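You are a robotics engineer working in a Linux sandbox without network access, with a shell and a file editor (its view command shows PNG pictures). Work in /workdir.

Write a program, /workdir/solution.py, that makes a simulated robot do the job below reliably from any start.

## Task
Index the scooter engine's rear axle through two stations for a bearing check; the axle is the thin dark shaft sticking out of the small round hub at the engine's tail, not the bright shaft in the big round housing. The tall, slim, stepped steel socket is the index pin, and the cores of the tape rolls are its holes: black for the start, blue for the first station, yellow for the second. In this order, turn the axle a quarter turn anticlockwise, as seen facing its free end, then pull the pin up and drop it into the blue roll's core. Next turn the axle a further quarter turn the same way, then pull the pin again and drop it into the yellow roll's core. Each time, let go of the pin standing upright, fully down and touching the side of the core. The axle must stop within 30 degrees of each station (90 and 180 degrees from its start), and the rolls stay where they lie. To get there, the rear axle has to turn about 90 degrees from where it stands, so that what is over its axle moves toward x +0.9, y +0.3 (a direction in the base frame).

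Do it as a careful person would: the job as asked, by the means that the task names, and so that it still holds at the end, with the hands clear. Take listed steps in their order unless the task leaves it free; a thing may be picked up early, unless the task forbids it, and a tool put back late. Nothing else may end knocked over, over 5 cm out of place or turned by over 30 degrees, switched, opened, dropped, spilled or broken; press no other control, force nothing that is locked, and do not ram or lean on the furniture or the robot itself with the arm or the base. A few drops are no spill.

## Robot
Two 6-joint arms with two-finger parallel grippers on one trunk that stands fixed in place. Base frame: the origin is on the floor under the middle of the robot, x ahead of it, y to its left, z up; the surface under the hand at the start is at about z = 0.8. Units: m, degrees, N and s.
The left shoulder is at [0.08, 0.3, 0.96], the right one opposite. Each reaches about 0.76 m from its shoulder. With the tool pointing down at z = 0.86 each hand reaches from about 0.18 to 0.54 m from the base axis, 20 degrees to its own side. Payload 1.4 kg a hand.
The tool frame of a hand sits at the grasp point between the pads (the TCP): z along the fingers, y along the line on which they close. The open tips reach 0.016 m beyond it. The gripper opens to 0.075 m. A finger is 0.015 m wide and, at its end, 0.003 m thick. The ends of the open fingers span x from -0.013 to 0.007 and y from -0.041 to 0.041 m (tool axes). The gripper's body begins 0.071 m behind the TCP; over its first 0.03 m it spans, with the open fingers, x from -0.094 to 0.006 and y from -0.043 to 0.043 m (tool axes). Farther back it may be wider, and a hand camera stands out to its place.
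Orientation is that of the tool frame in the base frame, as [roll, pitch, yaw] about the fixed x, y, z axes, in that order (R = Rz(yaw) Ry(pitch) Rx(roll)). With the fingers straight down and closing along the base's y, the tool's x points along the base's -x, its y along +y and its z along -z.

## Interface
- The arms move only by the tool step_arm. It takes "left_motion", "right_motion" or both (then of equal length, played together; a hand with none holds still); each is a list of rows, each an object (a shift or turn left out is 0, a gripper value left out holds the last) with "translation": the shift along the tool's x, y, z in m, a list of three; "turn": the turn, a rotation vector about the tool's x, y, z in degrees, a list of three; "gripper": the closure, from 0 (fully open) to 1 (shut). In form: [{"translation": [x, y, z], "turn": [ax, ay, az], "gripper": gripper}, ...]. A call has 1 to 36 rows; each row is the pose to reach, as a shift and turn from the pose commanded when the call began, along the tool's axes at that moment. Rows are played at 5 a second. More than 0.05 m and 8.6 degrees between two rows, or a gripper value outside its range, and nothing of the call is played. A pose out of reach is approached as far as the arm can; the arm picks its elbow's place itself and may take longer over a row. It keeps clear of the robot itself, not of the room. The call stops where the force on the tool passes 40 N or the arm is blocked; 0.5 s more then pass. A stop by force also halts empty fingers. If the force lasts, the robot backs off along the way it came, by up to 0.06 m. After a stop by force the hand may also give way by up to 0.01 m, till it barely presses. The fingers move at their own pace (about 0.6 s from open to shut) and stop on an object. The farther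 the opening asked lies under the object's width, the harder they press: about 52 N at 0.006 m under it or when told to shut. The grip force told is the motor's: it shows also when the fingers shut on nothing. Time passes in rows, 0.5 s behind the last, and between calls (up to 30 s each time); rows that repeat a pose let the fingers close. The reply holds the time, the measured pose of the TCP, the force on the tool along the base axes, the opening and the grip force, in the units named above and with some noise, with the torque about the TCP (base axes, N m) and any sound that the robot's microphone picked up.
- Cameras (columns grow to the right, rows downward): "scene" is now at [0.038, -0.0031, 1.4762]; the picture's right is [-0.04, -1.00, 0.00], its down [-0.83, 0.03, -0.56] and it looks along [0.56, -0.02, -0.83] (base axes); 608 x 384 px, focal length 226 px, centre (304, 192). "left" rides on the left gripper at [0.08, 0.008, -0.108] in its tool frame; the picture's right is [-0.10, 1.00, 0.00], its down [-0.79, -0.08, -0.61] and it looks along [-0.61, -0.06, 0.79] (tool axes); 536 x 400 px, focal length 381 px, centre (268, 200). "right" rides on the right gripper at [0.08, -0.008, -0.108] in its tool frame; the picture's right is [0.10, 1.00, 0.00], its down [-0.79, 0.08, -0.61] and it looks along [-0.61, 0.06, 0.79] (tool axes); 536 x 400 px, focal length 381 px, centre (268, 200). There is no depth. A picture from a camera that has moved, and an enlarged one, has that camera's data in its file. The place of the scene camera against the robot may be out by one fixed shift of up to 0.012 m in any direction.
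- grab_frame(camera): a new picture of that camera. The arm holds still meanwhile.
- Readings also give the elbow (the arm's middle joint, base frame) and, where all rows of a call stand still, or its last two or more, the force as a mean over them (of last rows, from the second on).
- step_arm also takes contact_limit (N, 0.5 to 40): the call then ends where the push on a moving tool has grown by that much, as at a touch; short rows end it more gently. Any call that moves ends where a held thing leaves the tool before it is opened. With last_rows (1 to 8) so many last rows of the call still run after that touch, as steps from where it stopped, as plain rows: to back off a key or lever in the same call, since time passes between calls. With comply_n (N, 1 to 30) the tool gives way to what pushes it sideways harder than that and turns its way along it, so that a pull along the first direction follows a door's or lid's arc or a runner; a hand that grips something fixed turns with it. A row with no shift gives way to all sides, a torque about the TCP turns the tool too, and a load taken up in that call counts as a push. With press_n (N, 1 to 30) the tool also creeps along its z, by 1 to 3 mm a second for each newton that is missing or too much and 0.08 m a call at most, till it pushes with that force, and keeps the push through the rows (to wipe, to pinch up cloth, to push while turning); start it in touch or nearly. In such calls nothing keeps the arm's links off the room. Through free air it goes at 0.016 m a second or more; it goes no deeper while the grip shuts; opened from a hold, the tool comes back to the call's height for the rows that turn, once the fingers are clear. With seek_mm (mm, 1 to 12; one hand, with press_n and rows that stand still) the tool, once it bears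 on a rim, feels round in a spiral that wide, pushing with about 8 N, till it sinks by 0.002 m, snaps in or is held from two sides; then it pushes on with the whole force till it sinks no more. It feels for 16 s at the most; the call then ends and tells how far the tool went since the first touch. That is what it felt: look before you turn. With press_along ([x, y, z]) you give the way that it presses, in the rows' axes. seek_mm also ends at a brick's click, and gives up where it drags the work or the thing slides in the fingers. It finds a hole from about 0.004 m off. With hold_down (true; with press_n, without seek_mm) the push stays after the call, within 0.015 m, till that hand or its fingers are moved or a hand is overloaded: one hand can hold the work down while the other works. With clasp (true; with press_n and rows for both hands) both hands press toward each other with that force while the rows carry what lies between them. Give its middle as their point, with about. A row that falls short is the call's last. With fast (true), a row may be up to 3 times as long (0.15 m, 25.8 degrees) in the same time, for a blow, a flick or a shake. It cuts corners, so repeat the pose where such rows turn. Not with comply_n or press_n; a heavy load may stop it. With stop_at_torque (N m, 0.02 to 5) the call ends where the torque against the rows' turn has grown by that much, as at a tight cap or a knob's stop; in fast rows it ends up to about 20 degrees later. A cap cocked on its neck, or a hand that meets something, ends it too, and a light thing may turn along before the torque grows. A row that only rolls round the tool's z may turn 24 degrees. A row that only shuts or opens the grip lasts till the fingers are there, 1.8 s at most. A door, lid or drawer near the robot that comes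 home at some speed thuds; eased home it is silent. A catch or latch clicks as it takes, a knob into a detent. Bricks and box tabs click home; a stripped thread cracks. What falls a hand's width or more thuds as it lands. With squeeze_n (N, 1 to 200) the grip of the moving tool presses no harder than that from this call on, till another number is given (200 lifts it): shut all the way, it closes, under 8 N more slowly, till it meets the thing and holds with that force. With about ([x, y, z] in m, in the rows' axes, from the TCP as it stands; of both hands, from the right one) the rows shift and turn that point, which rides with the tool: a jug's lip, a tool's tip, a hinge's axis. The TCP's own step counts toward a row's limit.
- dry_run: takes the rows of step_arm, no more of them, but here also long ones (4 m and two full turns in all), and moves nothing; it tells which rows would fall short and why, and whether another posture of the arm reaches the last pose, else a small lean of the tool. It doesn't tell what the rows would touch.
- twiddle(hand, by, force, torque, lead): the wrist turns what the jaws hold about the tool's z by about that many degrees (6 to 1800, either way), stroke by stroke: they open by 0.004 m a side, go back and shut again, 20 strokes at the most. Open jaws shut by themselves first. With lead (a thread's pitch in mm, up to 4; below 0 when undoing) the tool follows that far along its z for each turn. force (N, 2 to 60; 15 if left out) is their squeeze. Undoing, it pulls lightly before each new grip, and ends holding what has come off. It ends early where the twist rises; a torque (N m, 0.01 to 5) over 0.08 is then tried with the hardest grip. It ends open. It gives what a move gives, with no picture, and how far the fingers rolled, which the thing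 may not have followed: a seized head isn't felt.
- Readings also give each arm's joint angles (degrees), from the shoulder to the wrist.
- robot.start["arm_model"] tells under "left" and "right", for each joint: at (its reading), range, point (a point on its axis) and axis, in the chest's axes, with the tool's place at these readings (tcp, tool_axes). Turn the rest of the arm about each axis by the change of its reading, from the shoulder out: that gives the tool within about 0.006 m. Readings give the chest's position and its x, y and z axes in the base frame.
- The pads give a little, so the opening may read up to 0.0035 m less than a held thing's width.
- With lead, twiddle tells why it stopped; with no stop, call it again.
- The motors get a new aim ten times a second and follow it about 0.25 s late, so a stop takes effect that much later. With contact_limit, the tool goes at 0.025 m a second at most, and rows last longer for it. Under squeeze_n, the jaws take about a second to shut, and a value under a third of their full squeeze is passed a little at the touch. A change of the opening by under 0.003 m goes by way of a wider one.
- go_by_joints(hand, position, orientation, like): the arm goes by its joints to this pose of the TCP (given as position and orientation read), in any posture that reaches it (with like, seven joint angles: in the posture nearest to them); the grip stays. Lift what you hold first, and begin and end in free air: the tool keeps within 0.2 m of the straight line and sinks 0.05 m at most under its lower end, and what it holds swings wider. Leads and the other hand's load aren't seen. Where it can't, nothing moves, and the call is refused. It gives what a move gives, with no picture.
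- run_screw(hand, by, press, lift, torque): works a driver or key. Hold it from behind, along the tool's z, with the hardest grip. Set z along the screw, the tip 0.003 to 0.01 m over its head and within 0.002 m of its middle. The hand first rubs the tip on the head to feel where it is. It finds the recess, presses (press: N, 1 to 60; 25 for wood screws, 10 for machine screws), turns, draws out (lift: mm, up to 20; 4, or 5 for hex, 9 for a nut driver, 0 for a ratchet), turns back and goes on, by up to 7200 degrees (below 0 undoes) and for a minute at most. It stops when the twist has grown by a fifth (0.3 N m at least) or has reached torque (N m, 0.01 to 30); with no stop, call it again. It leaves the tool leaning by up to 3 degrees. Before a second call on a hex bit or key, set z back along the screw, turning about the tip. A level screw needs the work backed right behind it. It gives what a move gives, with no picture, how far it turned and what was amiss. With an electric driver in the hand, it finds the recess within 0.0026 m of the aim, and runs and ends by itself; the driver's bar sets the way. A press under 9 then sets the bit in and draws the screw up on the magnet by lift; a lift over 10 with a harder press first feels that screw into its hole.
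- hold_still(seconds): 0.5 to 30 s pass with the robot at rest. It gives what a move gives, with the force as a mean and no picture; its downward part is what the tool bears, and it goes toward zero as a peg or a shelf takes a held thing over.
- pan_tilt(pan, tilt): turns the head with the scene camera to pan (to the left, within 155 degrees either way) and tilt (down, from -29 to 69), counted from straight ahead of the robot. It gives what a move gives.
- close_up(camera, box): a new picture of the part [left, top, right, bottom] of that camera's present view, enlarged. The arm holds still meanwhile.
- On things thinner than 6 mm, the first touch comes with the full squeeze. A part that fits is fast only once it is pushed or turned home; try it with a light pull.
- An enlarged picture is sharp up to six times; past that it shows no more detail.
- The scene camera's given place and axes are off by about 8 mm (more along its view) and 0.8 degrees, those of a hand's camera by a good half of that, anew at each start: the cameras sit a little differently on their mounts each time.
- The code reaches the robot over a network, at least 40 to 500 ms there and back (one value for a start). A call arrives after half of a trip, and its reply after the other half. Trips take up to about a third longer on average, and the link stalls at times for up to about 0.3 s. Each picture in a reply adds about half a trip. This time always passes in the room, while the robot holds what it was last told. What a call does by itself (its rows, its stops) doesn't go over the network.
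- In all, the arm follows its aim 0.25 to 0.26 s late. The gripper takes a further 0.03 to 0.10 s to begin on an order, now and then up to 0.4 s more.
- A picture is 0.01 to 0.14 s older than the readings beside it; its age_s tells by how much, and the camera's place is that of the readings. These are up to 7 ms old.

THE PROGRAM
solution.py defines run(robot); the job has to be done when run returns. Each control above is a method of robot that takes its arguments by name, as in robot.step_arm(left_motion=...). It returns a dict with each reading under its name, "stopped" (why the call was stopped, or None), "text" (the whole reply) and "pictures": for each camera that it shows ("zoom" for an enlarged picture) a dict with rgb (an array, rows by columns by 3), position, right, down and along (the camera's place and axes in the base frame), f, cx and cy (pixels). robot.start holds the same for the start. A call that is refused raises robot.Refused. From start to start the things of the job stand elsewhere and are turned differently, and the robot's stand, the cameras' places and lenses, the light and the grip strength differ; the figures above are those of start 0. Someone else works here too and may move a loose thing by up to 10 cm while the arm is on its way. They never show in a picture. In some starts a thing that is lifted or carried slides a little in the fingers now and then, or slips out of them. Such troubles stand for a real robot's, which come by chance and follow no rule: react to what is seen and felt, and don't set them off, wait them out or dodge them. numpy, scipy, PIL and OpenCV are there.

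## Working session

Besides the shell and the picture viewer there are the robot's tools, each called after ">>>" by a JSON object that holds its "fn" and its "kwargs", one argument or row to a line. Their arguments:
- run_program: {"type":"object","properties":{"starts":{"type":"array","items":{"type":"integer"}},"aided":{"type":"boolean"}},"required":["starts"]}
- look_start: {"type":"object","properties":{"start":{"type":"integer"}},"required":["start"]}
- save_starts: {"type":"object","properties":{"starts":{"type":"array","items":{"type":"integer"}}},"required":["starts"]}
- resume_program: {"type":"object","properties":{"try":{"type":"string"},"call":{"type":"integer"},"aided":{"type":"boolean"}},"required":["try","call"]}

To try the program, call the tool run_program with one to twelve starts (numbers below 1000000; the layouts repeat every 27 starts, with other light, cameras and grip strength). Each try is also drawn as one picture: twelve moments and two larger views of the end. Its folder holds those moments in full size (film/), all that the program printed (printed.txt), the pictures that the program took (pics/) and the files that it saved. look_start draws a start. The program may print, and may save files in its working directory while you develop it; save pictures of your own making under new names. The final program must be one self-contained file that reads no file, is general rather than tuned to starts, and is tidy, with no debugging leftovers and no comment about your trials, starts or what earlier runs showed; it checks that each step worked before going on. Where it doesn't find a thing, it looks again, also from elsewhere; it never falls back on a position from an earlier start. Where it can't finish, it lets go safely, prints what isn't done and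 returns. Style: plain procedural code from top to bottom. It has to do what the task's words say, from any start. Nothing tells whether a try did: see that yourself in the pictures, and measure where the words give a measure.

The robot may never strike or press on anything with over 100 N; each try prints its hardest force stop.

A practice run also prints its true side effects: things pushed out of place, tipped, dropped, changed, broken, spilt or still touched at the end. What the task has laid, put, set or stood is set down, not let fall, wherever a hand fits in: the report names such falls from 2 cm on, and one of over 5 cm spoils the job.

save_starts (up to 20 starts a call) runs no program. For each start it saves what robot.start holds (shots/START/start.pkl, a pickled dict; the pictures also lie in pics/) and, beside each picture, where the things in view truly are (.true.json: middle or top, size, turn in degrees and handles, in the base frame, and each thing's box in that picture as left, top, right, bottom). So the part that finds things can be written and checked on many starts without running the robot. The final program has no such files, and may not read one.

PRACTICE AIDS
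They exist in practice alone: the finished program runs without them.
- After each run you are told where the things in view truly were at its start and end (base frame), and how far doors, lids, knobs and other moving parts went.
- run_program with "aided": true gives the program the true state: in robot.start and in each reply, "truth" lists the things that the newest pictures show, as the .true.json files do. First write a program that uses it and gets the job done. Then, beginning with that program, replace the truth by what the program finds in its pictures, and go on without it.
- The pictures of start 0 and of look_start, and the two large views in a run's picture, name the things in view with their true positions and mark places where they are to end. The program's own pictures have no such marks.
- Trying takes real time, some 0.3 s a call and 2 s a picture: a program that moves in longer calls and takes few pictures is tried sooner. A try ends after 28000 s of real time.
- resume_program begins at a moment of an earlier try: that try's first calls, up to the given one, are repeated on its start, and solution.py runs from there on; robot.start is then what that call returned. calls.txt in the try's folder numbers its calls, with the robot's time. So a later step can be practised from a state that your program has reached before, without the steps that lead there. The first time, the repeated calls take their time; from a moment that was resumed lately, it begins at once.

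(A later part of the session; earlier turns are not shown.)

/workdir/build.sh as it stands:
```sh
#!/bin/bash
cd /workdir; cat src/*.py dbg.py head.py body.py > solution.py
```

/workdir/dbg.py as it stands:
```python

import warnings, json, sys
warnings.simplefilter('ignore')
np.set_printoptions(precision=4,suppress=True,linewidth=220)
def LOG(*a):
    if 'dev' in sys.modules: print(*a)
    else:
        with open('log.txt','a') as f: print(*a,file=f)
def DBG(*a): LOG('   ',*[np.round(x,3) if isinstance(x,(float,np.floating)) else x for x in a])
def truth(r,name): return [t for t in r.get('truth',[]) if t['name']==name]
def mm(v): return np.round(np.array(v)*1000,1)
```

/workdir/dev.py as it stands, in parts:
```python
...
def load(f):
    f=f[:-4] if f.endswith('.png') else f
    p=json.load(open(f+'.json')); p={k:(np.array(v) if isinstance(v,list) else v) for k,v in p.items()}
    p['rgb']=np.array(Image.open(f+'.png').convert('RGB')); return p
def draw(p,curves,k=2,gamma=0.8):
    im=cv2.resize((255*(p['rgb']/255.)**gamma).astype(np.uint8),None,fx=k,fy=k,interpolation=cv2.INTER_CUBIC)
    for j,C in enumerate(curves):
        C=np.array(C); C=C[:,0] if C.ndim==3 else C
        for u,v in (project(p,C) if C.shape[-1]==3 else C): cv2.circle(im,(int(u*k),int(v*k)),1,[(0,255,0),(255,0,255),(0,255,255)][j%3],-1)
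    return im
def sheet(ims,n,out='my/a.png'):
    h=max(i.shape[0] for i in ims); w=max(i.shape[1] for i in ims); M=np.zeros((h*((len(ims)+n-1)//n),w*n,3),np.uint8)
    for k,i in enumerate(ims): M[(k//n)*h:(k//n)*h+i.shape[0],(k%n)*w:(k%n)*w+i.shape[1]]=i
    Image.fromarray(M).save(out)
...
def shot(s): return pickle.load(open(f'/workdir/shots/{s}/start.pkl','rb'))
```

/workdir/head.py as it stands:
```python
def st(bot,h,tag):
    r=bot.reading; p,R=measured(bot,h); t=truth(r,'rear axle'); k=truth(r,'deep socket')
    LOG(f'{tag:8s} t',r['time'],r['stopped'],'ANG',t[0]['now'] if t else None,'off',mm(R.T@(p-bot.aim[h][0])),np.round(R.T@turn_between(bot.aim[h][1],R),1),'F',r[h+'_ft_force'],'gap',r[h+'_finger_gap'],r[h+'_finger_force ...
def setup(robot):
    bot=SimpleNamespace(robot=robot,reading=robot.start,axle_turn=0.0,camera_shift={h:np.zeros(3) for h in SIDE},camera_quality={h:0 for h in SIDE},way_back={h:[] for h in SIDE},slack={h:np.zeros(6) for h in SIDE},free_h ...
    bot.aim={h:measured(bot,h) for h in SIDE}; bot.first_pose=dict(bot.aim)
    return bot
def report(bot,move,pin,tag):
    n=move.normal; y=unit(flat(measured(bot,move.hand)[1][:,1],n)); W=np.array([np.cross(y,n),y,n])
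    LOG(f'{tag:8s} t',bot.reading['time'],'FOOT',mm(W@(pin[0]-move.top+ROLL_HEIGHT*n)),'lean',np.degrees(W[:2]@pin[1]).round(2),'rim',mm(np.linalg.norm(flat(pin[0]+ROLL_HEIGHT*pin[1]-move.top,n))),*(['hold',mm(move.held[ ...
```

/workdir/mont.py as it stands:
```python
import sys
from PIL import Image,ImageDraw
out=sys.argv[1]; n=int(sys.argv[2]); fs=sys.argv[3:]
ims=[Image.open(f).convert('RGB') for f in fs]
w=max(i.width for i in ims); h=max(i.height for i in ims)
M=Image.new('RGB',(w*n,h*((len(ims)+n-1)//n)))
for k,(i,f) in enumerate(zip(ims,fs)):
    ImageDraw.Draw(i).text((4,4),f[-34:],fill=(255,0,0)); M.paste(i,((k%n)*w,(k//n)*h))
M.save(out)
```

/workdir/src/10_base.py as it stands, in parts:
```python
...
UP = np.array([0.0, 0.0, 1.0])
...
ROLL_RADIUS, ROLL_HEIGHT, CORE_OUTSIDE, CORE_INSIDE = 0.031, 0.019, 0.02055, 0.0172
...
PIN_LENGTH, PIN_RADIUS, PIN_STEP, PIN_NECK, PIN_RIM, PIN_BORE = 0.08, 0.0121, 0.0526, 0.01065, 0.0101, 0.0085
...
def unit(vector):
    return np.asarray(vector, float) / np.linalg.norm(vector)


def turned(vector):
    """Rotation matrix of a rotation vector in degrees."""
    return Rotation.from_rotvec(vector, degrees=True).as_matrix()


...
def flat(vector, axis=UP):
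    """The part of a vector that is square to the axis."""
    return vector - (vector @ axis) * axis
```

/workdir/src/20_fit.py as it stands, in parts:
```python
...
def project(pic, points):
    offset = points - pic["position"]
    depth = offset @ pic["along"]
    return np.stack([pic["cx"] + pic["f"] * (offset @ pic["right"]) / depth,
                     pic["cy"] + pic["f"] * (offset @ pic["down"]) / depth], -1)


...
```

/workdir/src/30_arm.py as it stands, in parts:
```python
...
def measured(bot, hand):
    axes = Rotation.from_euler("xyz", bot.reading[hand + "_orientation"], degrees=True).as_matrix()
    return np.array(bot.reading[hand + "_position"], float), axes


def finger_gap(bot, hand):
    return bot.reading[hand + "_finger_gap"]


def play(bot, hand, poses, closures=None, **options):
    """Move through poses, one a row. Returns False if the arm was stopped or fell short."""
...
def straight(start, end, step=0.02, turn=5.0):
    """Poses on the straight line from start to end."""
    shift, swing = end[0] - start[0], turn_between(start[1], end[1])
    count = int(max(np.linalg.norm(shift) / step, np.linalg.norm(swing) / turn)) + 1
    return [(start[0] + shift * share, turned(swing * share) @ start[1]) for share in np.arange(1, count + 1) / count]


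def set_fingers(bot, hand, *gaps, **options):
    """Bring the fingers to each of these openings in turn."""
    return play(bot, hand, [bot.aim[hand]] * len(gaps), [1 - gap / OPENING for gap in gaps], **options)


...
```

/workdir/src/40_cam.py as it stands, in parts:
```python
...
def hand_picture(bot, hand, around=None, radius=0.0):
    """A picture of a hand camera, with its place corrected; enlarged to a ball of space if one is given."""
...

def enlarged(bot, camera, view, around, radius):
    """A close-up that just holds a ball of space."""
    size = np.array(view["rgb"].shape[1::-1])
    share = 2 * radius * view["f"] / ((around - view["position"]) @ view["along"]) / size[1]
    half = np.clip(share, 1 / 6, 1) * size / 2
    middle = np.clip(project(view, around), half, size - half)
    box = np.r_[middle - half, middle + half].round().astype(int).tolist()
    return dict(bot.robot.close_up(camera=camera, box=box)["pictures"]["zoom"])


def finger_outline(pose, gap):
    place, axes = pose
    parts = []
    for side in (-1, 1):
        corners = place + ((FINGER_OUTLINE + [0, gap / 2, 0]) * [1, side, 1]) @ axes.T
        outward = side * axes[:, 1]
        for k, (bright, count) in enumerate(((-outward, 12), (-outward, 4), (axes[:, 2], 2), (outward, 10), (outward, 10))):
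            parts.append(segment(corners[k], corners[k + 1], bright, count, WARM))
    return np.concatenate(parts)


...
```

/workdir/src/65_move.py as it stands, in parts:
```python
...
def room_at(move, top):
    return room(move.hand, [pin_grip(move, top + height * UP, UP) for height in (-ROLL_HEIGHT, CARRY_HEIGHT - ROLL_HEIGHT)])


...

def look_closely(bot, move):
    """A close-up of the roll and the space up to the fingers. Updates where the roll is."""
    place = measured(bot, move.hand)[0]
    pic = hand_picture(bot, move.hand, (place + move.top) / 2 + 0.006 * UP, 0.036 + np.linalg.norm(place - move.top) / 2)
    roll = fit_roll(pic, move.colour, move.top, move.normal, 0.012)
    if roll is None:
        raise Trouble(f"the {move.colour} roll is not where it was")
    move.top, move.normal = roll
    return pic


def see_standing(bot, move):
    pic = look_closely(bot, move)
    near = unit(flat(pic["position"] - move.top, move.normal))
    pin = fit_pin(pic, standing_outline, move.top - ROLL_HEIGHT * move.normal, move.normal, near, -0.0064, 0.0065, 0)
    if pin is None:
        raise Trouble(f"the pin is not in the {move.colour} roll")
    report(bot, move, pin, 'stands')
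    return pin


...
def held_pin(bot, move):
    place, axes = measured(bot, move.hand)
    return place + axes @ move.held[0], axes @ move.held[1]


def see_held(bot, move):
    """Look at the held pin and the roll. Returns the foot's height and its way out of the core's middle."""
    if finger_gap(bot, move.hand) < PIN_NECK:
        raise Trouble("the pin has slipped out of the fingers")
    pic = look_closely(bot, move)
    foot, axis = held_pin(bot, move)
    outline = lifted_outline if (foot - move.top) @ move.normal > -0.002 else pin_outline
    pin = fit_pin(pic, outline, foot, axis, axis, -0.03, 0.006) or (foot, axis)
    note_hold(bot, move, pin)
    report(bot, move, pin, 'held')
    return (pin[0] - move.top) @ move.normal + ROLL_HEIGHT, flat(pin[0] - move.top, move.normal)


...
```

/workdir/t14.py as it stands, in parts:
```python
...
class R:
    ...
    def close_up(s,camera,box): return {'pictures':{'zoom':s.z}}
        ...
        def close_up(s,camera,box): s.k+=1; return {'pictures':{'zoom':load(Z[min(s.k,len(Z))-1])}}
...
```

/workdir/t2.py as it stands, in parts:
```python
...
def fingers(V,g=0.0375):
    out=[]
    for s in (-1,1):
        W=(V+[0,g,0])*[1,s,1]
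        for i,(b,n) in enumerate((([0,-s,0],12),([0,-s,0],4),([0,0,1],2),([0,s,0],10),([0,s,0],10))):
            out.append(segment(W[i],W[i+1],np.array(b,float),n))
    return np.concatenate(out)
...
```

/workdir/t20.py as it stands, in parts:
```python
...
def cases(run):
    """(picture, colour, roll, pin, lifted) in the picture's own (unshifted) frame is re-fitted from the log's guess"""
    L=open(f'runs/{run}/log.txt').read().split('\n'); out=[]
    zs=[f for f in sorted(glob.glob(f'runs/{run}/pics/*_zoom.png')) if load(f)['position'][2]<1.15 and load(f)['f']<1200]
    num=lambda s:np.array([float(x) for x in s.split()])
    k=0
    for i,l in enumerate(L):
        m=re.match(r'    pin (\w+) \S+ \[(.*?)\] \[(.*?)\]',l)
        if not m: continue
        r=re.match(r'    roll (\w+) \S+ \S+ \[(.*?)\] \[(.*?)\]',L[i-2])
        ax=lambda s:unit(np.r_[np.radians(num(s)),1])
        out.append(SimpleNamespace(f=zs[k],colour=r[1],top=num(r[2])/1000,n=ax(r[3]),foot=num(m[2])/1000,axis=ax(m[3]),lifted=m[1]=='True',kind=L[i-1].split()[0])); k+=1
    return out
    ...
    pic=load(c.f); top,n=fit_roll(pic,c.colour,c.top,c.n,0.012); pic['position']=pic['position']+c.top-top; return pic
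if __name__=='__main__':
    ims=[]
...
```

>>> {"fn": "resume_program", "kwargs": {
  "try": "017_start14",
  "call": 242,
  "aided": true
}}

```text
start 14: the program crashed; ended at 253 s after 7 calls; force stops 0; side effects: none; picture: runs/019_start14/film.png
truly, at the start (base frame, m): rear axle middle [0.708, -0.137, 0.909], turned to 0.0 degrees (shut 0.0, open 360.0); deep socket middle [0.4, 0.2, 0.84], turned -90.0 degrees; insulating tape middle [0.343, 0.106, 0.809], turned -162.0 degrees; insulating tape middle [0.39, -0.057, 0.809], turned -94.0 degrees; lighter flint wheel middle [0.276, -0.487, 0.865], turned to -0.0 degrees (shut 0.0, open 360.0); lighter gas key middle [0.271, -0.489, 0.859], slid to -0.0 (shut 0.0, open 0.003); lighter middle [0.279, -0.487, 0.834], turned -165.0 degrees; engine spark plug middle [0.354, -0.346, 1.173], turned to 0.0 degrees (shut 0.0, open 360.0); centre stand middle [0.362, -0.306, 0.905], turned to -0.0 degrees (shut 85.0, open 0.0); crankcase bolt middle [0.406, -0.283, 1.082], turned -161.0 degrees; insulating tape middle [0.4, 0.2, 0.809], turned -90.0 degrees; clear box lid middle [0.331, -0.653, 0.854], turned to 69.0 degrees (shut 0.0, open 170.0); ratchet middle [0.388, -0.572, 0.811], turned 129.0 degrees; crankcase bolt middle [0.452, -0.257, 1.145], turned -161.0 degrees; clear plastic box middle [0.313, -0.67, 0.811], turned 132.0 degrees; crankshaft middle [0.464, -0.228, 1.063], turned to 0.0 degrees (shut 0.0, open 360.0)
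truly, at the end (base frame, m): rear axle middle [0.708, -0.137, 0.909], turned to 188.1 degrees (shut 0.0, open 360.0); deep socket middle [0.394, -0.054, 0.84], turned -124.0 degrees; insulating tape middle [0.342, 0.109, 0.809], turned -160.0 degrees; insulating tape middle [0.39, -0.057, 0.809], turned -94.0 degrees; grey hose middle [0.534, -0.058, 0.844]; lighter flint wheel middle [0.276, -0.487, 0.865], turned to -0.0 degrees (shut 0.0, open 360.0); lighter gas key middle [0.271, -0.489, 0.859], slid to -0.0 (shut 0.0, open 0.003); lighter middle [0.279, -0.487, 0.834], turned -165.0 degrees; engine spark plug middle [0.354, -0.346, 1.173], turned to 0.0 degrees (shut 0.0, open 360.0); centre stand middle [0.362, -0.306, 0.905], turned to -0.0 degrees (shut 85.0, open 0.0); short string of old sealant middle [0.461, -0.298, 0.802]; water pump pliers middle [0.581, -0.284, 0.809], turned -90.0 degrees; clear box lid middle [0.331, -0.653, 0.854], turned to 69.0 degrees (shut 0.0, open 170.0); pliers handle middle [0.578, -0.268, 0.81], turned to -0.0 degrees (shut -3.0, open 28.0); ratchet middle [0.388, -0.572, 0.811], turned 129.0 degrees; crankshaft middle [0.464, -0.228, 1.063], turned to 0.0 degrees (shut 0.0, open 360.0)
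truly, parts that move: rear axle turns from 0 (shut) to 360 (open) degrees: 0 at the start, 0 to 188.1 on the way, 188.1 at the end; lighter flint wheel turns from 0 (shut) to 360 (open) degrees: -0 at the start, -0 to -0 on the way, -0 at the end; lighter gas key slides from 0 (shut) to 3 (open) mm: -0 at the start, -0 to -0 on the way, -0 at the end; engine spark plug turns from 0 (shut) to 360 (open) degrees: 0 at the start, 0 to 0 on the way, 0 at the end; centre stand turns from 85 (shut) to 0 (open) degrees: -0 at the start, -0 to -0 on the way, -0 at the end; clear box lid turns from 0 (shut) to 170 (open) degrees: 69 at the start, 69 to 69 on the way, 69 at the end; crankshaft turns from 0 (shut) to 360 (open) degrees: 0 at the start, 0 to 0 on the way, 0 at the end; pliers handle turns from -3 (shut) to 28 (open) degrees: -0 at the start, -0 to -0 on the way, -0 at the end
Traceback (most recent call last):
  File "solution.py", line 1033, in run
    look('low'); look('low')
    ~~~~^^^^^^^
  File "solution.py", line 1027, in look
    pin=see_standing(bot,move); y=measured(bot,hand)[1][:,1]; hand_picture(bot,hand,move.top+CORE_INSIDE*y,0.01); st(bot,hand,tag)
  File "solution.py", line 822, in see_standing
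    raise Trouble(f"the pin is not in the {move.colour} roll")
<run_path>.Trouble: the pin is not in the yellow roll
```

```bash
cd /workdir && d=$(ls -d runs/019*); grep -v -E "^    (roll [a-z]+ 0|pin)|nudge" $d/log.txt | sed -E 's/ off \[.*\] F / F /' | cut -c1-150; python - <<'E'
from dev import *
fs=sorted(glob.glob('runs/019*/pics/*_zoom.png'))
ims=[cv2.resize((255*(load(f)['rgb']/255.)**0.6).astype(np.uint8),None,fx=0.6,fy=0.6,interpolation=cv2.INTER_AREA) for f in [fs[1],fs[2],fs[3]]+fs[7::2]]
sheet(ims,4)
E
```

```text
stands   t 248.8 FOOT [1.9 4.7 0. ] lean [ 0. -0.] rim 5.0
a        t 248.8 None ANG 188.1 F [-1.3, 0.7, -0.1] gap 0.0322 0.0 [0.394, -0.054, 0.84] 0 [[0.342, 0.109], [0.39, -0.057], [0.396, 0.201]]
   roll y 238.5 pin y 243.2 finger to roll -9.0Traceback (most recent call last):
  File "<stdin>", line 3, in <module>
IndexError: list index out of range
```

View /workdir/my/a.png

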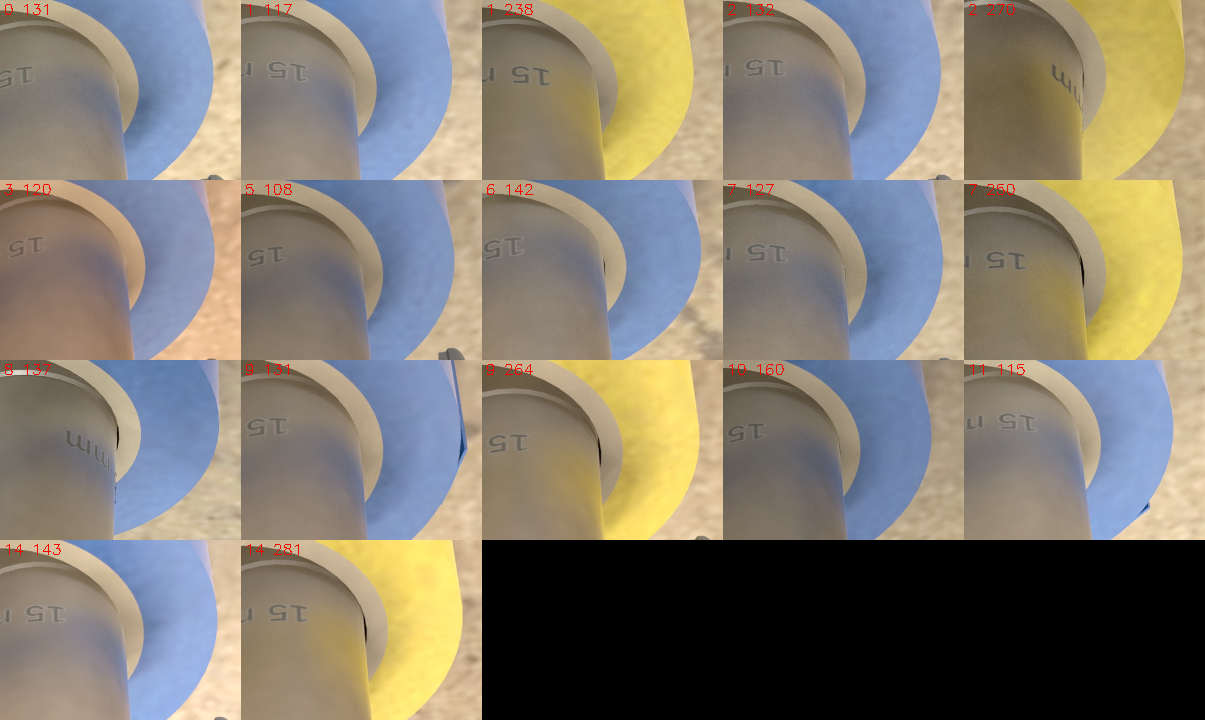

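```bash
cd /workdir && tail -n 3 runs/019_start14/log.txt | cut -c1-150; python mont.py my/a.png 2 $(ls runs/019*/pics/*_zoom.png | sed -n '1p;3p')
```

```text
        nudge [ 0.06  0.09  0.17 -0.12 -0.23  0.15] lead [ 0.24  0.54  0.54 -0.47 -0.4   0.33] left [ 0.09 -0.28  0.35  0.07  0.14  0.09] [-1.5  0.9  
    roll yellow 0.509 0.603 [387.4 -66.4 822.5] [0.1 2.4] tape [ 0.24  0.22 -0.51] yellow
    pin standing_outline 0.243 0.345 [391.2 -64.6 803.4] [0.1 2.4]
```

View /workdir/my/a.png

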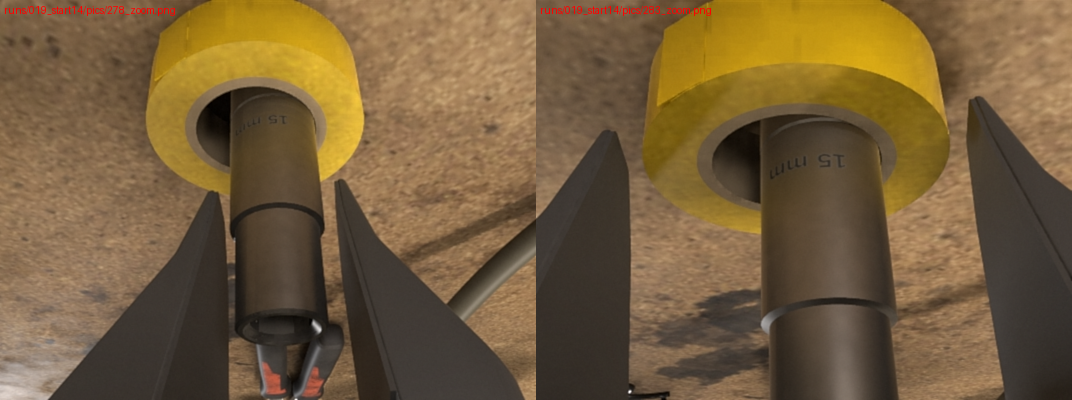

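```bash
cd /workdir && python - <<'E'
s=open('src/40_cam.py').read()
a=s.index('def enlarged'); b=s.index('def finger_outline')
s=s[:a]+'''def enlarged(bot, camera, view, around, radius):
    """A close-up that just holds a ball of space, or several balls."""
    size, around = np.array(view["rgb"].shape[1::-1]), np.reshape(around, (-1, 3))
    margin = (np.multiply(radius, view["f"]) / ((around - view["position"]) @ view["along"]))[:, None]
    low, high = (project(view, around) - margin).min(0), (project(view, around) + margin).max(0)
    half = np.clip(((high - low) / size).max(), 1 / 6, 1) * size / 2
    middle = np.clip((low + high) / 2, half, size - half)
    box = np.r_[middle - half, middle + half].round().astype(int).tolist()
    return dict(bot.robot.close_up(camera=camera, box=box)["pictures"]["zoom"])


'''+s[b:]
open('src/40_cam.py','w').write(s)
s=open('src/65_move.py').read()
s=s.replace('''def look_closely(bot, move):
    """A close-up of the roll and the space up to the fingers. Updates where the roll is."""
    place = measured(bot, move.hand)[0]
    pic = hand_picture(bot, move.hand, (place + move.top) / 2 + 0.006 * UP, 0.036 + np.linalg.norm(place - move.top) / 2)
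''','''def look_closely(bot, move, foot):
    """A close-up of the roll and of a pin with its foot about here. Updates where the roll is."""
    pic = hand_picture(bot, move.hand, [move.top - ROLL_HEIGHT / 2 * UP, foot + PIN_LENGTH * UP], [0.04, 0.022])
''')
s=s.replace('''    pic = look_closely(bot, move)
    near''','''    pic = look_closely(bot, move, move.top - ROLL_HEIGHT * UP)
    near''')
s=s.replace('''    pic = look_closely(bot, move)
    foot, axis = held_pin(bot, move)
''','''    foot, axis = held_pin(bot, move)
    pic = look_closely(bot, move, foot)
''')
open('src/65_move.py','w').write(s)
E
./build.sh
```

```text
(no output)
```

>>> {"fn": "resume_program", "kwargs": {
  "try": "017_start14",
  "call": 242,
  "aided": true
}}

```text
start 14: the program ran to its end; ended at 278 s after 32 calls; force stops 0; side effects: none; picture: runs/020_start14/film.png
truly, at the start (base frame, m): rear axle middle [0.708, -0.137, 0.909], turned to 0.0 degrees (shut 0.0, open 360.0); deep socket middle [0.4, 0.2, 0.84], turned -90.0 degrees; insulating tape middle [0.343, 0.106, 0.809], turned -162.0 degrees; insulating tape middle [0.39, -0.057, 0.809], turned -94.0 degrees; lighter flint wheel middle [0.276, -0.487, 0.865], turned to -0.0 degrees (shut 0.0, open 360.0); lighter gas key middle [0.271, -0.489, 0.859], slid to -0.0 (shut 0.0, open 0.003); lighter middle [0.279, -0.487, 0.834], turned -165.0 degrees; engine spark plug middle [0.354, -0.346, 1.173], turned to 0.0 degrees (shut 0.0, open 360.0); centre stand middle [0.362, -0.306, 0.905], turned to -0.0 degrees (shut 85.0, open 0.0); crankcase bolt middle [0.406, -0.283, 1.082], turned -161.0 degrees; insulating tape middle [0.4, 0.2, 0.809], turned -90.0 degrees; clear box lid middle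 [0.331, -0.653, 0.854], turned to 69.0 degrees (shut 0.0, open 170.0); ratchet middle [0.388, -0.572, 0.811], turned 129.0 degrees; crankcase bolt middle [0.452, -0.257, 1.145], turned -161.0 degrees; clear plastic box middle [0.313, -0.67, 0.811], turned 132.0 degrees; crankshaft middle [0.464, -0.228, 1.063], turned to 0.0 degrees (shut 0.0, open 360.0)
truly, at the end (base frame, m): rear axle middle [0.708, -0.137, 0.909], turned to 188.1 degrees (shut 0.0, open 360.0); deep socket middle [0.393, -0.055, 0.84], turned -124.0 degrees; insulating tape middle [0.342, 0.109, 0.809], turned -160.0 degrees; insulating tape middle [0.389, -0.058, 0.809], turned -93.0 degrees; grey hose middle [0.534, -0.058, 0.844]; lighter flint wheel middle [0.276, -0.487, 0.865], turned to -0.0 degrees (shut 0.0, open 360.0); lighter gas key middle [0.271, -0.489, 0.859], slid to -0.0 (shut 0.0, open 0.003); lighter middle [0.279, -0.487, 0.834], turned -165.0 degrees; engine spark plug middle [0.354, -0.346, 1.173], turned to 0.0 degrees (shut 0.0, open 360.0); centre stand middle [0.362, -0.306, 0.905], turned to -0.0 degrees (shut 85.0, open 0.0); insulating tape middle [0.396, 0.201, 0.809], turned -89.0 degrees; water pump pliers middle [0.581, -0.284, 0.809], turned -90.0 degrees; clear box lid middle [0.331, -0.653, 0.854], turned to 69.0 degrees (shut 0.0, open 170.0); crankshaft middle [0.464, -0.228, 1.063], turned to 0.0 degrees (shut 0.0, open 360.0); pliers handle middle [0.578, -0.268, 0.81], turned to -0.0 degrees (shut -3.0, open 28.0); ratchet middle [0.388, -0.572, 0.811], turned 129.0 degrees
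truly, parts that move: rear axle turns from 0 (shut) to 360 (open) degrees: 0 at the start, 0 to 188.1 on the way, 188.1 at the end; lighter flint wheel turns from 0 (shut) to 360 (open) degrees: -0 at the start, -0 to -0 on the way, -0 at the end; lighter gas key slides from 0 (shut) to 3 (open) mm: -0 at the start, -0 to -0 on the way, -0 at the end; engine spark plug turns from 0 (shut) to 360 (open) degrees: 0 at the start, 0 to 0 on the way, 0 at the end; centre stand turns from 85 (shut) to 0 (open) degrees: -0 at the start, -0 to -0 on the way, -0 at the end; clear box lid turns from 0 (shut) to 170 (open) degrees: 69 at the start, 69 to 69 on the way, 69 at the end; crankshaft turns from 0 (shut) to 360 (open) degrees: 0 at the start, 0 to 0 on the way, 0 at the end; pliers handle turns from -3 (shut) to 28 (open) degrees: -0 at the start, -0 to -0 on the way, -0 at the end
```

```bash
cd /workdir && d=$(ls -d runs/020*); grep -v -E "^    (roll [a-z]+ 0|pin)|nudge" $d/log.txt | sed -E 's/ off \[.*\] F / F /; s/None ANG 188.1//; s/\[\[0.342, 0.109\], //' | cut -c1-130; python - <<'E'
from dev import *
fs=sorted(glob.glob('runs/020*/pics/*_zoom.png'))
ims=[cv2.resize((255*(load(f)['rgb']/255.)**0.6).astype(np.uint8),None,fx=0.55,fy=0.55,interpolation=cv2.INTER_AREA) for f in [fs[1],fs[2],fs[3]]+fs[7::2]]
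sheet(ims,5)
E
```

```text
stands   t 248.8 FOOT [ 1.9  4.8 -0. ] lean [-0.  0.] rim 5.2
a        t 248.8  F [-1.3, 0.7, -0.1] gap 0.0322 0.0 [0.394, -0.054, 0.84] 0 [0.39, -0.057], [0.396, 0.201]]
   roll y 238.6 pin y 243.4 finger to roll -9.1
stands   t 253.8 FOOT [ 1.6  4.5 -0. ] lean [-0. -0.] rim 4.8
low      t 253.8  F [5.6, -5.4, -1.2] gap 0.0749 0.1 [0.394, -0.054, 0.84] 0 [0.39, -0.057], [0.396, 0.201]]
   roll y 226.7 pin y 231.2 finger to roll 4.7
stands   t 253.8 FOOT [ 1.8  4.6 -0. ] lean [0. 0.] rim 4.9
low      t 253.8  F [5.6, -5.4, -1.2] gap 0.0749 0.1 [0.394, -0.054, 0.84] 0 [0.39, -0.057], [0.396, 0.201]]
   roll y 226.7 pin y 231.2 finger to roll 4.7
stands   t 259.3 FOOT [1.7 4.6 0. ] lean [-0.  0.] rim 4.9
push -0.5 t 259.3  F [2.6, -2.1, -0.5] gap 0.0667 0.1 [0.394, -0.054, 0.84] 0 [0.39, -0.057], [0.396, 0.201]]
   roll y 225.9 pin y 230.5 finger to roll -0.1
stands   t 260.9 FOOT [ 1.4  4.6 -0. ] lean [-0.  0.] rim 4.8
back     t 260.9  F [1.1, -1.0, -1.4] gap 0.0746 0.0 [0.394, -0.054, 0.84] 0 [0.39, -0.057], [0.396, 0.201]]
   roll y 226.1 pin y 230.6 finger to roll 3.8
stands   t 266.2 FOOT [1.7 5.2 0. ] lean [ 0. -0.] rim 5.5
push 1.0 t 266.2  F [1.4, -1.5, -0.3] gap 0.0636 0.0 [0.394, -0.054, 0.84] 0 [0.39, -0.058], [0.396, 0.201]]
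   roll y 226.0 pin y 231.2 finger to roll -0.3
stands   t 267.8 FOOT [1.4 5.2 0. ] lean [ 0. -0.] rim 5.4
back     t 267.8  F [-0.3, -2.0, -1.3] gap 0.0749 0.1 [0.394, -0.054, 0.84] 0 [0.39, -0.058], [0.396, 0.201]]
   roll y 225.9 pin y 231.1 finger to roll 5.3
stands   t 273.6 FOOT [1.4 5.4 0. ] lean [-0.  0.] rim 5.6
push 2.5 t 273.6  F [2.3, -2.1, -0.4] gap 0.0607 0.0 [0.393, -0.055, 0.84] 0 [0.389, -0.058], [0.396, 0.201]]
   roll y 224.6 pin y 229.9 finger to roll 0.2
stands   t 275.2 FOOT [1.  5.2 0. ] lean [-0. -0.] rim 5.3
back     t 275.2  F [0.2, -0.3, -0.9] gap 0.0746 0.0 [0.393, -0.055, 0.84] 0 [0.389, -0.058], [0.396, 0.201]]
   roll y 224.7 pin y 229.9 finger to roll 7.1
stands   t 277.1 FOOT [2.  5.5 0. ] lean [-0.  0.] rim 5.8
up       t 277.1  F [-4.2, 2.8, -0.4] gap 0.0746 0.1 [0.393, -0.055, 0.84] 0 [0.389, -0.058], [0.396, 0.201]]
   roll y 223.1 pin y 228.6 finger to roll 7.1
```

View /workdir/my/a.png

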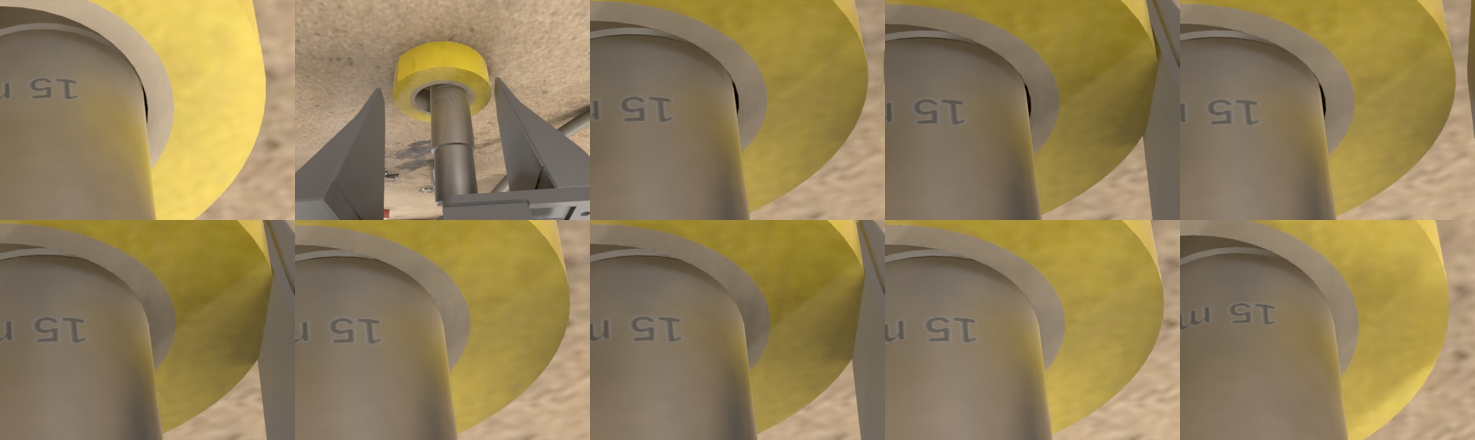

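```bash
cd /workdir && cat > t23.py <<'E'
from dev import *
import re
def quiet(f,*a):
    sys.stdout=open(os.devnull,'w')
    try: return f(*a)
    finally: sys.stdout=sys.__stdout__
def cases(run):
    L=open(f'runs/{run}/log.txt').read().split('\n'); out=[]
    zs=[f for f in sorted(glob.glob(f'runs/{run}/pics/*_zoom.png')) if (j:=json.load(open(f[:-4]+'.json')))['position'][2]<1.15 and j['f']<1200 and j['along'][2]<-0.15]
    num=lambda s:np.array([float(x) for x in s.split()])
    k=0
    for i,l in enumerate(L):
        m=re.match(r'    pin (\w+) (\S+) (\S+) \[(.*?)\] \[(.*?)\]',l)
        if not m: continue
        r=re.match(r'    roll (\w+) \S+ \S+ \[(.*?)\] \[(.*?)\]',L[i-1])
        ax=lambda s:unit(np.r_[np.radians(num(s)),1])
        out.append(SimpleNamespace(f=zs[k],colour=r[1],top=num(r[2])/1000,n=ax(r[3]),foot=num(m[4])/1000,axis=ax(m[5]),kind=m[1],score=float(m[2]),q=float(m[3]))); k+=1
    assert k==len(zs),(k,len(zs))
    return out
def prep(c):
    pic=load(c.f); top,n=quiet(fit_roll,pic,c.colour,c.top,c.n,0.012); pic['position']=pic['position']+c.top-top; return pic
if __name__=='__main__':
    ims=[]
    for s in (1,8,6,10,14):
        C=sorted([c for c in cases(f'017_start{s}') if c.kind!='standing_outline'],key=lambda c:c.q)
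        for c in C[:2]:
            pic=prep(c); u,v=project(pic,c.foot+0.045*c.axis).astype(int)
            O=globals()[c.kind](pic,c.foot,c.axis)
            im=np.pad(draw(pic,[O],2,0.6),((400,400),(0,0),(0,0))); im=im[400+2*(v-170):400+2*(v+170),2*(u-80):2*(u+80)].copy()
            cv2.putText(im,f'{s} {c.kind[:4]} {c.score} {c.q}',(3,20),0,0.7,(255,0,0),2); ims.append(cv2.resize(im,None,fx=0.8,fy=0.8))
    sheet(ims,5)
E
python t23.py
```

```text
(no output)
```

View /workdir/my/a.png

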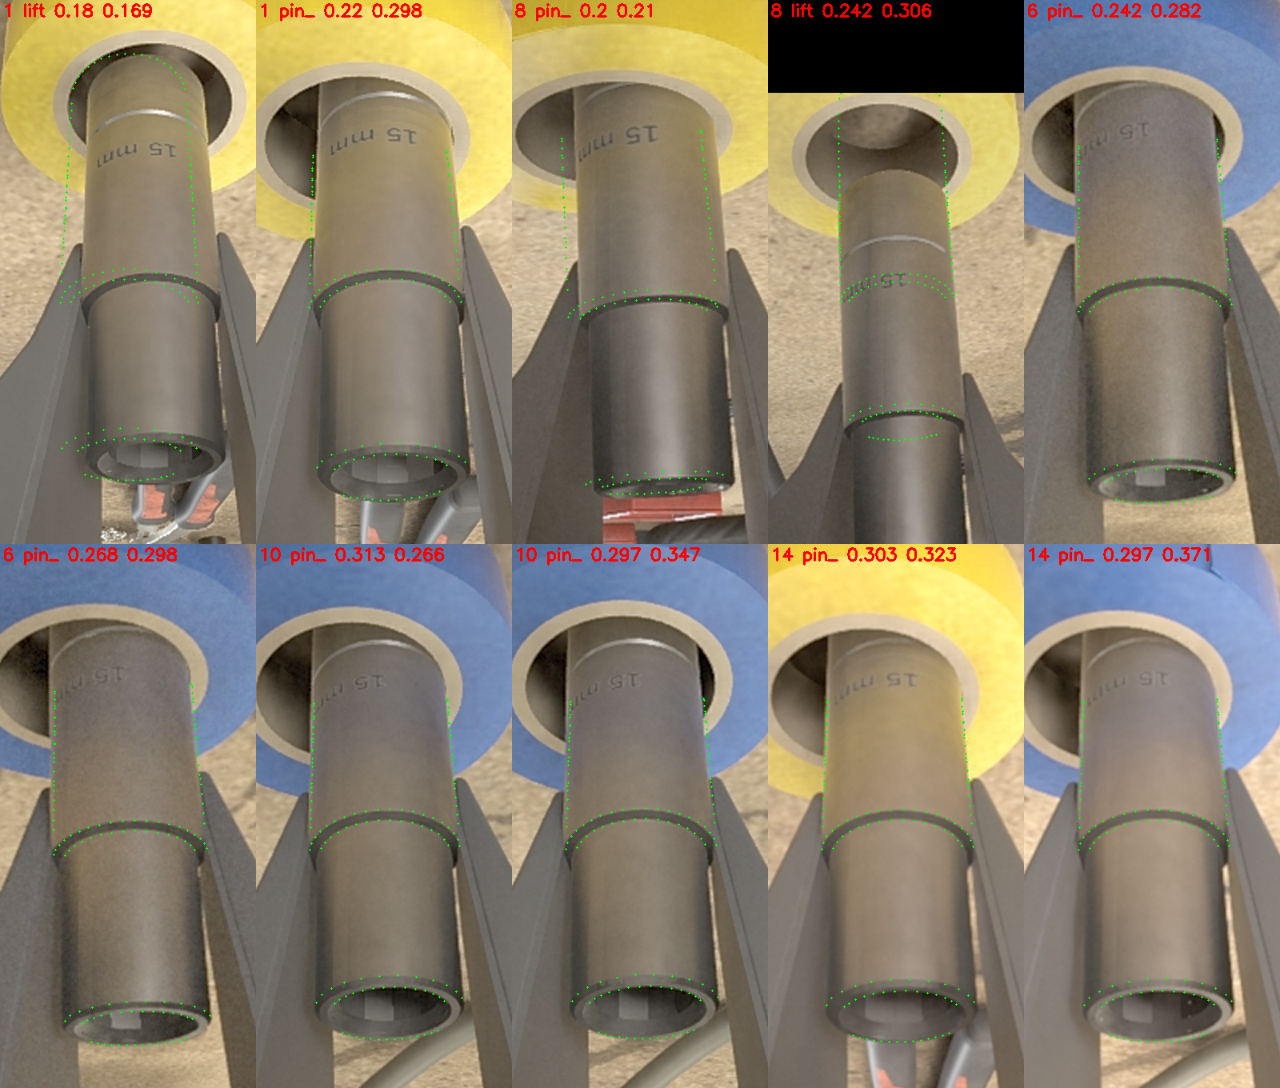

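```bash
cd /workdir && grep -E "^(closed|held|carried|down|open)" runs/017_start11/log.txt | sed -E 's/ off \[.*\] F / F /; s/None ANG//' | sed -n '7,22p' | cut -c1-140; for s in 0 1 2 3 5 6 7 8 9 10 11 14; do echo -n "$s: "; grep -E "^(carried|down)" runs/017_start$s/log.txt | sed -E 's/^(.).*gap \S+ \S+ \[\S+ \S+ (\S+)\] (\S+) .*/\1 \2 \3/' | tr '\n' ';'; echo; done
```

```text
closed   t 78.8  86.3 F [-1.7, -0.3, 0.1] gap 0.0232 53.3 [0.4, 0.25, 0.84] 0 [[0.362, 0.097], [0.36, -0.008], [0.4, 0.25]]
held     t 81.2 FOOT [ 0.9 -0.  40.1] lean [ 0.56 -0.39] rim 1.1 hold [18.7 -0.  48.6] [-19.4  -0.5]
carried  t 84.6  86.3 F [-5.7, 3.8, -2.8] gap 0.0232 53.0 [0.348, 0.109, 0.878] 1 [[0.362, 0.097], [0.36, -0.008], [0.4, 0.25]]
held     t 85.8 FOOT [ 0.9 -0.5 29. ] lean [-0.28  0.11] rim 1.0 hold [20.  -0.2 52.1] [-19.4   0.2]
held     t 87.3 FOOT [ 0.   0.3 23.8] lean [ 0.01 -0.6 ] rim 0.1 hold [20.   0.3 52. ] [-19.4  -0. ]
held     t 88.5 FOOT [ 0.1  0.2 15.4] lean [-0.09 -0.46] rim 0.0 hold [20.   0.4 52.1] [-19.4   0.1]
held     t 89.7 FOOT [0.3 0.5 7.9] lean [-0.29 -0.7 ] rim 0.4 hold [20.1  0.1 52.3] [-19.4  -0. ]
held     t 90.9 FOOT [-0.1  3.3  3.2] lean [ 0.04 -0.81] rim 3.0 hold [20.1  0.1 52.3] [-19.4  -0. ]
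held     t 92.5 FOOT [-0.1  5.5  3.1] lean [ 0.08 -0.71] rim 5.3 hold [20.   0.1 52. ] [-19.4  -0. ]
held     t 93.8 FOOT [-0.9  5.1  1.4] lean [ 0.08 -0.78] rim 4.9 hold [20.   0.1 52. ] [-19.4  -0. ]
held     t 95.1 FOOT [-0.8  5.5  0.1] lean [ 0.07 -0.93] rim 5.3 hold [19.9  0.5 52. ] [-19.4  -0.1]
down     t 96.4  86.3 F [-0.3, -1.4, 4.1] gap 0.0232 52.9 [0.365, 0.103, 0.84] 1 [[0.363, 0.099], [0.36, -0.008], [0.4, 0.25]]
held     t 96.4 FOOT [-0.7  5.8  0.2] lean [-0.02 -0.81] rim 5.5 hold [19.9  0.5 52. ] [-19.4  -0.1]
open     t 100.6  86.3 F [-1.3, 0.6, -0.8] gap 0.0321 0.1 [0.365, 0.103, 0.84] 0 [[0.363, 0.099], [0.36, -0.008], [0.4, 0.25]]
closed   t 129.2  86.2 F [4.1, -1.7, -0.3] gap 0.0159 52.9 [0.365, 0.103, 0.84] 0 [[0.363, 0.099], [0.36, -0.008]]
open     t 135.2  116.2 F [-0.7, 0.3, -0.5] gap 0.0748 0.0 [0.365, 0.103, 0.84] 0 [[0.363, 0.099], [0.36, -0.008]]
0: c 0.878 1;d 0.84 0;
1: c 0.883 2;d 0.84 1;c 0.884 2;d 0.84 2;
2: c 0.884 1;d 0.84 0;c 0.887 0;d 0.84 1;
3: c 0.894 3;d 0.84 0;c 0.895 2;
5: c 0.879 1;d 0.841 0;c 0.881 1;
6: c 0.885 2;d 0.84 0;c 0.887 2;
7: c 0.886 1;d 0.84 0;c 0.886 2;d 0.84 1;
8: c 0.891 2;d 0.84 0;c 0.889 2;d 0.84 1;
9: c 0.885 1;d 0.84 0;c 0.888 2;d 0.84 1;
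10: c 0.886 2;d 0.84 1;c 0.886 2;
11: c 0.878 1;d 0.84 1;
14: c 0.884 1;d 0.84 0;c 0.884 2;d 0.84 1;
```

```bash
cd /workdir && cat > t24.py <<'E'
from dev import *
for s in Ss:
    if s>26: continue
    T=json.load(open(f'shots/{s}/pics/000_scene.true.json')); T=T['things'] if 'things' in T else T
    R=[np.array(t['centre']) for t in T if t['name']=='insulating tape']
    R.sort(key=lambda p:-p[1])
    r=shot(s); hands=['left']+(['right'] if r['right_position'][1]>-0.4 else [])
    out=[]
    for a,b in zip(R,R[1:]):
        out.append(' '.join(h[0]+':'+','.join('%d'%min(room_at(SimpleNamespace(hand=h,tilt=t),p+0.01*UP) for p in (a,b)) for t in (10,15,20,25,30)) for h in hands))
    print(s,' | '.join(out))
E
python t24.py 2>&1 | tail -n 30
```

```text
0 l:37,48,57,65,67 r:-21,0,26,40,51 | l:-57,-37,-16,10,31 r:64,59,53,47,42
1 l:61,56,50,44,39 | l:59,56,50,44,39
2 l:55,63,71,66,60 r:-89,-68,-47,-26,-5 | l:13,31,44,54,62 r:43,53,58,52,47
3 l:13,31,43,53,62 r:-21,0,26,40,45 | l:-69,-48,-27,-6,21 r:54,48,43,38,33
4 l:-33,-13,14,32,45 r:37,48,49,43,38 | l:-132,-111,-90,-69,-47 r:58,52,46,41,36
5 l:53,62,66,60,54 r:-22,-1,25,39,50 | l:25,39,50,59,63 r:51,45,40,35,30
6 l:28,41,51,60,54 r:-22,-1,25,39,50 | l:7,29,42,52,61 r:35,41,36,31,26
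7 l:67,61,55,50,44 | l:54,63,62,55,50
8 l:-39,-18,5,28,42 r:-22,-1,25,39,50 | l:-39,-18,5,28,42 r:52,46,41,36,31
9 l:66,66,60,54,48 r:-59,-38,-17,8,30 | l:25,39,49,56,50 r:44,54,62,60,54
10 l:62,66,60,54,48 r:-59,-38,-17,8,30 | l:30,42,52,61,55 r:29,41,43,38,33
11 l:64,58,53,47,41 | l:53,61,58,52,46
13 l:46,56,55,50,44 | l:45,55,63,71,68
14 l:64,58,52,47,41 | l:21,36,47,47,41
15 l:57,65,66,60,54 r:-89,-68,-47,-26,-5 | l:15,32,44,54,54 r:39,50,59,59,53
16 l:61,55,49,44,38 | l:42,52,49,44,38
17 l:57,65,59,53,48 r:-89,-68,-47,-26,-5 | l:32,44,54,53,48 r:50,59,64,57,51
18 l:40,50,59,66,60 r:-89,-68,-47,-26,-5 | l:-18,4,28,41,52 r:10,30,42,53,53
20 l:54,48,43,38,32 | l:32,43,43,38,32
21 l:56,58,53,47,41 | l:56,54,48,43,37
22 l:21,36,47,57,54 r:-22,-1,25,38,33 | l:-56,-36,-15,11,31 r:54,49,44,38,33
23 l:60,66,60,54,48 r:-59,-38,-17,8,30 | l:31,43,53,62,57 r:43,52,47,42,36
24 l:64,61,55,50,44 | l:39,49,58,59,53
25 l:57,56,51,45,40 r:-89,-68,-47,-26,-5 | l:27,40,50,45,40 r:-32,-11,16,33,44
```

```bash
cd /workdir && for s in 0 1 2 3 5 6 7 8 9 10 11 14; do echo -n "$s: "; grep -E "^    spot (b|y)" runs/017_start$s/log.txt | awk '{n=NF; if ($(n-1)>0.3) printf "%s %s %s; ", substr($2,1,3), $(n-1), $n}' | cut -c1-200; echo; done | grep -v '^$'; python - <<'E'
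from dev import *
ims=[]
for s in (0,1,3,5,6,8,10,11):
    zs=[f for f in sorted(glob.glob(f'runs/017_start{s}/pics/*_zoom.png')) if json.load(open(f[:-4]+'.json'))['position'][2]>1.4]
    n=[int(os.path.basename(f)[:3]) for f in zs]
    grp=[k for k in range(len(zs)) if k==0 or n[k]-n[k-1]>10]
    for g in (grp[1],grp[3]):
        im=load(zs[g])['rgb'][:,150:458]; ims.append(cv2.resize(im,None,fx=0.55,fy=0.55,interpolation=cv2.INTER_AREA))
sheet(ims,8)
E
```

```text
0: bla 0.678 0.23; blu 0.833 0.183; blu 0.666 0.481; blu 0.813 0.687; blu 0.668 0.49; blu 0.817 0.716; blu 0.653 0.458; blu 0.81 0.65; blu 0.665 0.456; blu 0.81 0.695; blu 0.636 0.518; blu 0.811 0.7; 
1: bla 0.672 0.248; blu 0.835 0.062; blu 0.683 0.298; yel 0.663 0.258; 
2: bla 0.677 0.253; blu 0.84 0.093; blu 0.675 0.47; blu 0.807 0.699; blu 0.666 0.382; yel 0.708 0.138; 
3: bla 0.622 0.268; blu 0.835 0.115; blu 0.655 0.429; yel 0.752 0.159; 
5: bla 0.63 0.22; blu 0.829 0.081; blu 0.646 0.428; yel 0.718 0.162; 
6: bla 0.638 0.24; blu 0.842 0.145; blu 0.673 0.276; yel 0.734 0.129; 
7: bla 0.66 0.23; blu 0.842 0.059; blu 0.668 0.376; yel 0.685 0.129; 
8: bla 0.643 0.228; blu 0.848 0.112; blu 0.664 0.219; yel 0.691 0.164; 
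9: bla 0.648 0.249; blu 0.824 0.08; blu 0.662 0.454; blu 0.805 0.722; blu 0.668 0.328; yel 0.712 0.121; 
10: bla 0.657 0.254; blu 0.845 0.149; blu 0.682 0.324; yel 0.744 0.15; 
11: bla 0.68 0.302; blu 0.84 0.073; blu 0.667 0.34; yel 0.712 0.165; 
14: bla 0.658 0.212; blu 0.831 0.135; blu 0.681 0.377; yel 0.666 0.21; 
```

View /workdir/my/a.png

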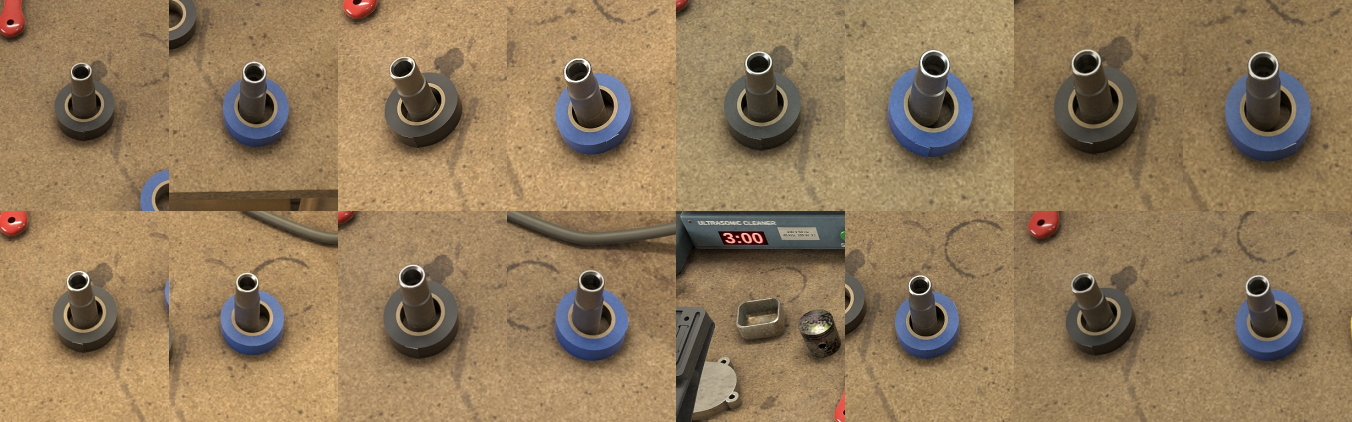

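```bash
cd /workdir && cat > body.py <<'E'
def run(robot):
    bot=setup(robot); hand='left'
    def look(tag):
        robot.grab_frame(camera=hand); bot.reading=robot.hold_still(seconds=0.5); st(bot,hand,tag)
    def go(shift,turn=0):
        p,R=bot.aim[hand]; play(bot,hand,straight(bot.aim[hand],(p+shift,R@turned([0,turn,0]))))
    p,R=bot.aim[hand]; out=unit(flat(R[:,2]))
    go(0.021*UP-0.004*out); set_fingers(bot,hand,0.028,0,0,0,0); look('closed')
    go(0.05*UP); go(-0.12*out+0.03*UP); look('up')
    go(np.zeros(3),-45); look('tilted')
    for n in (20,12,8,5,4,3,2,1.5,1):
        set_fingers(bot,hand,0,0,0,0,0,0,squeeze_n=n); look('sq %g'%n)
        if finger_gap(bot,hand)<0.01: break
E
./build.sh
```

```text
(no output)
```

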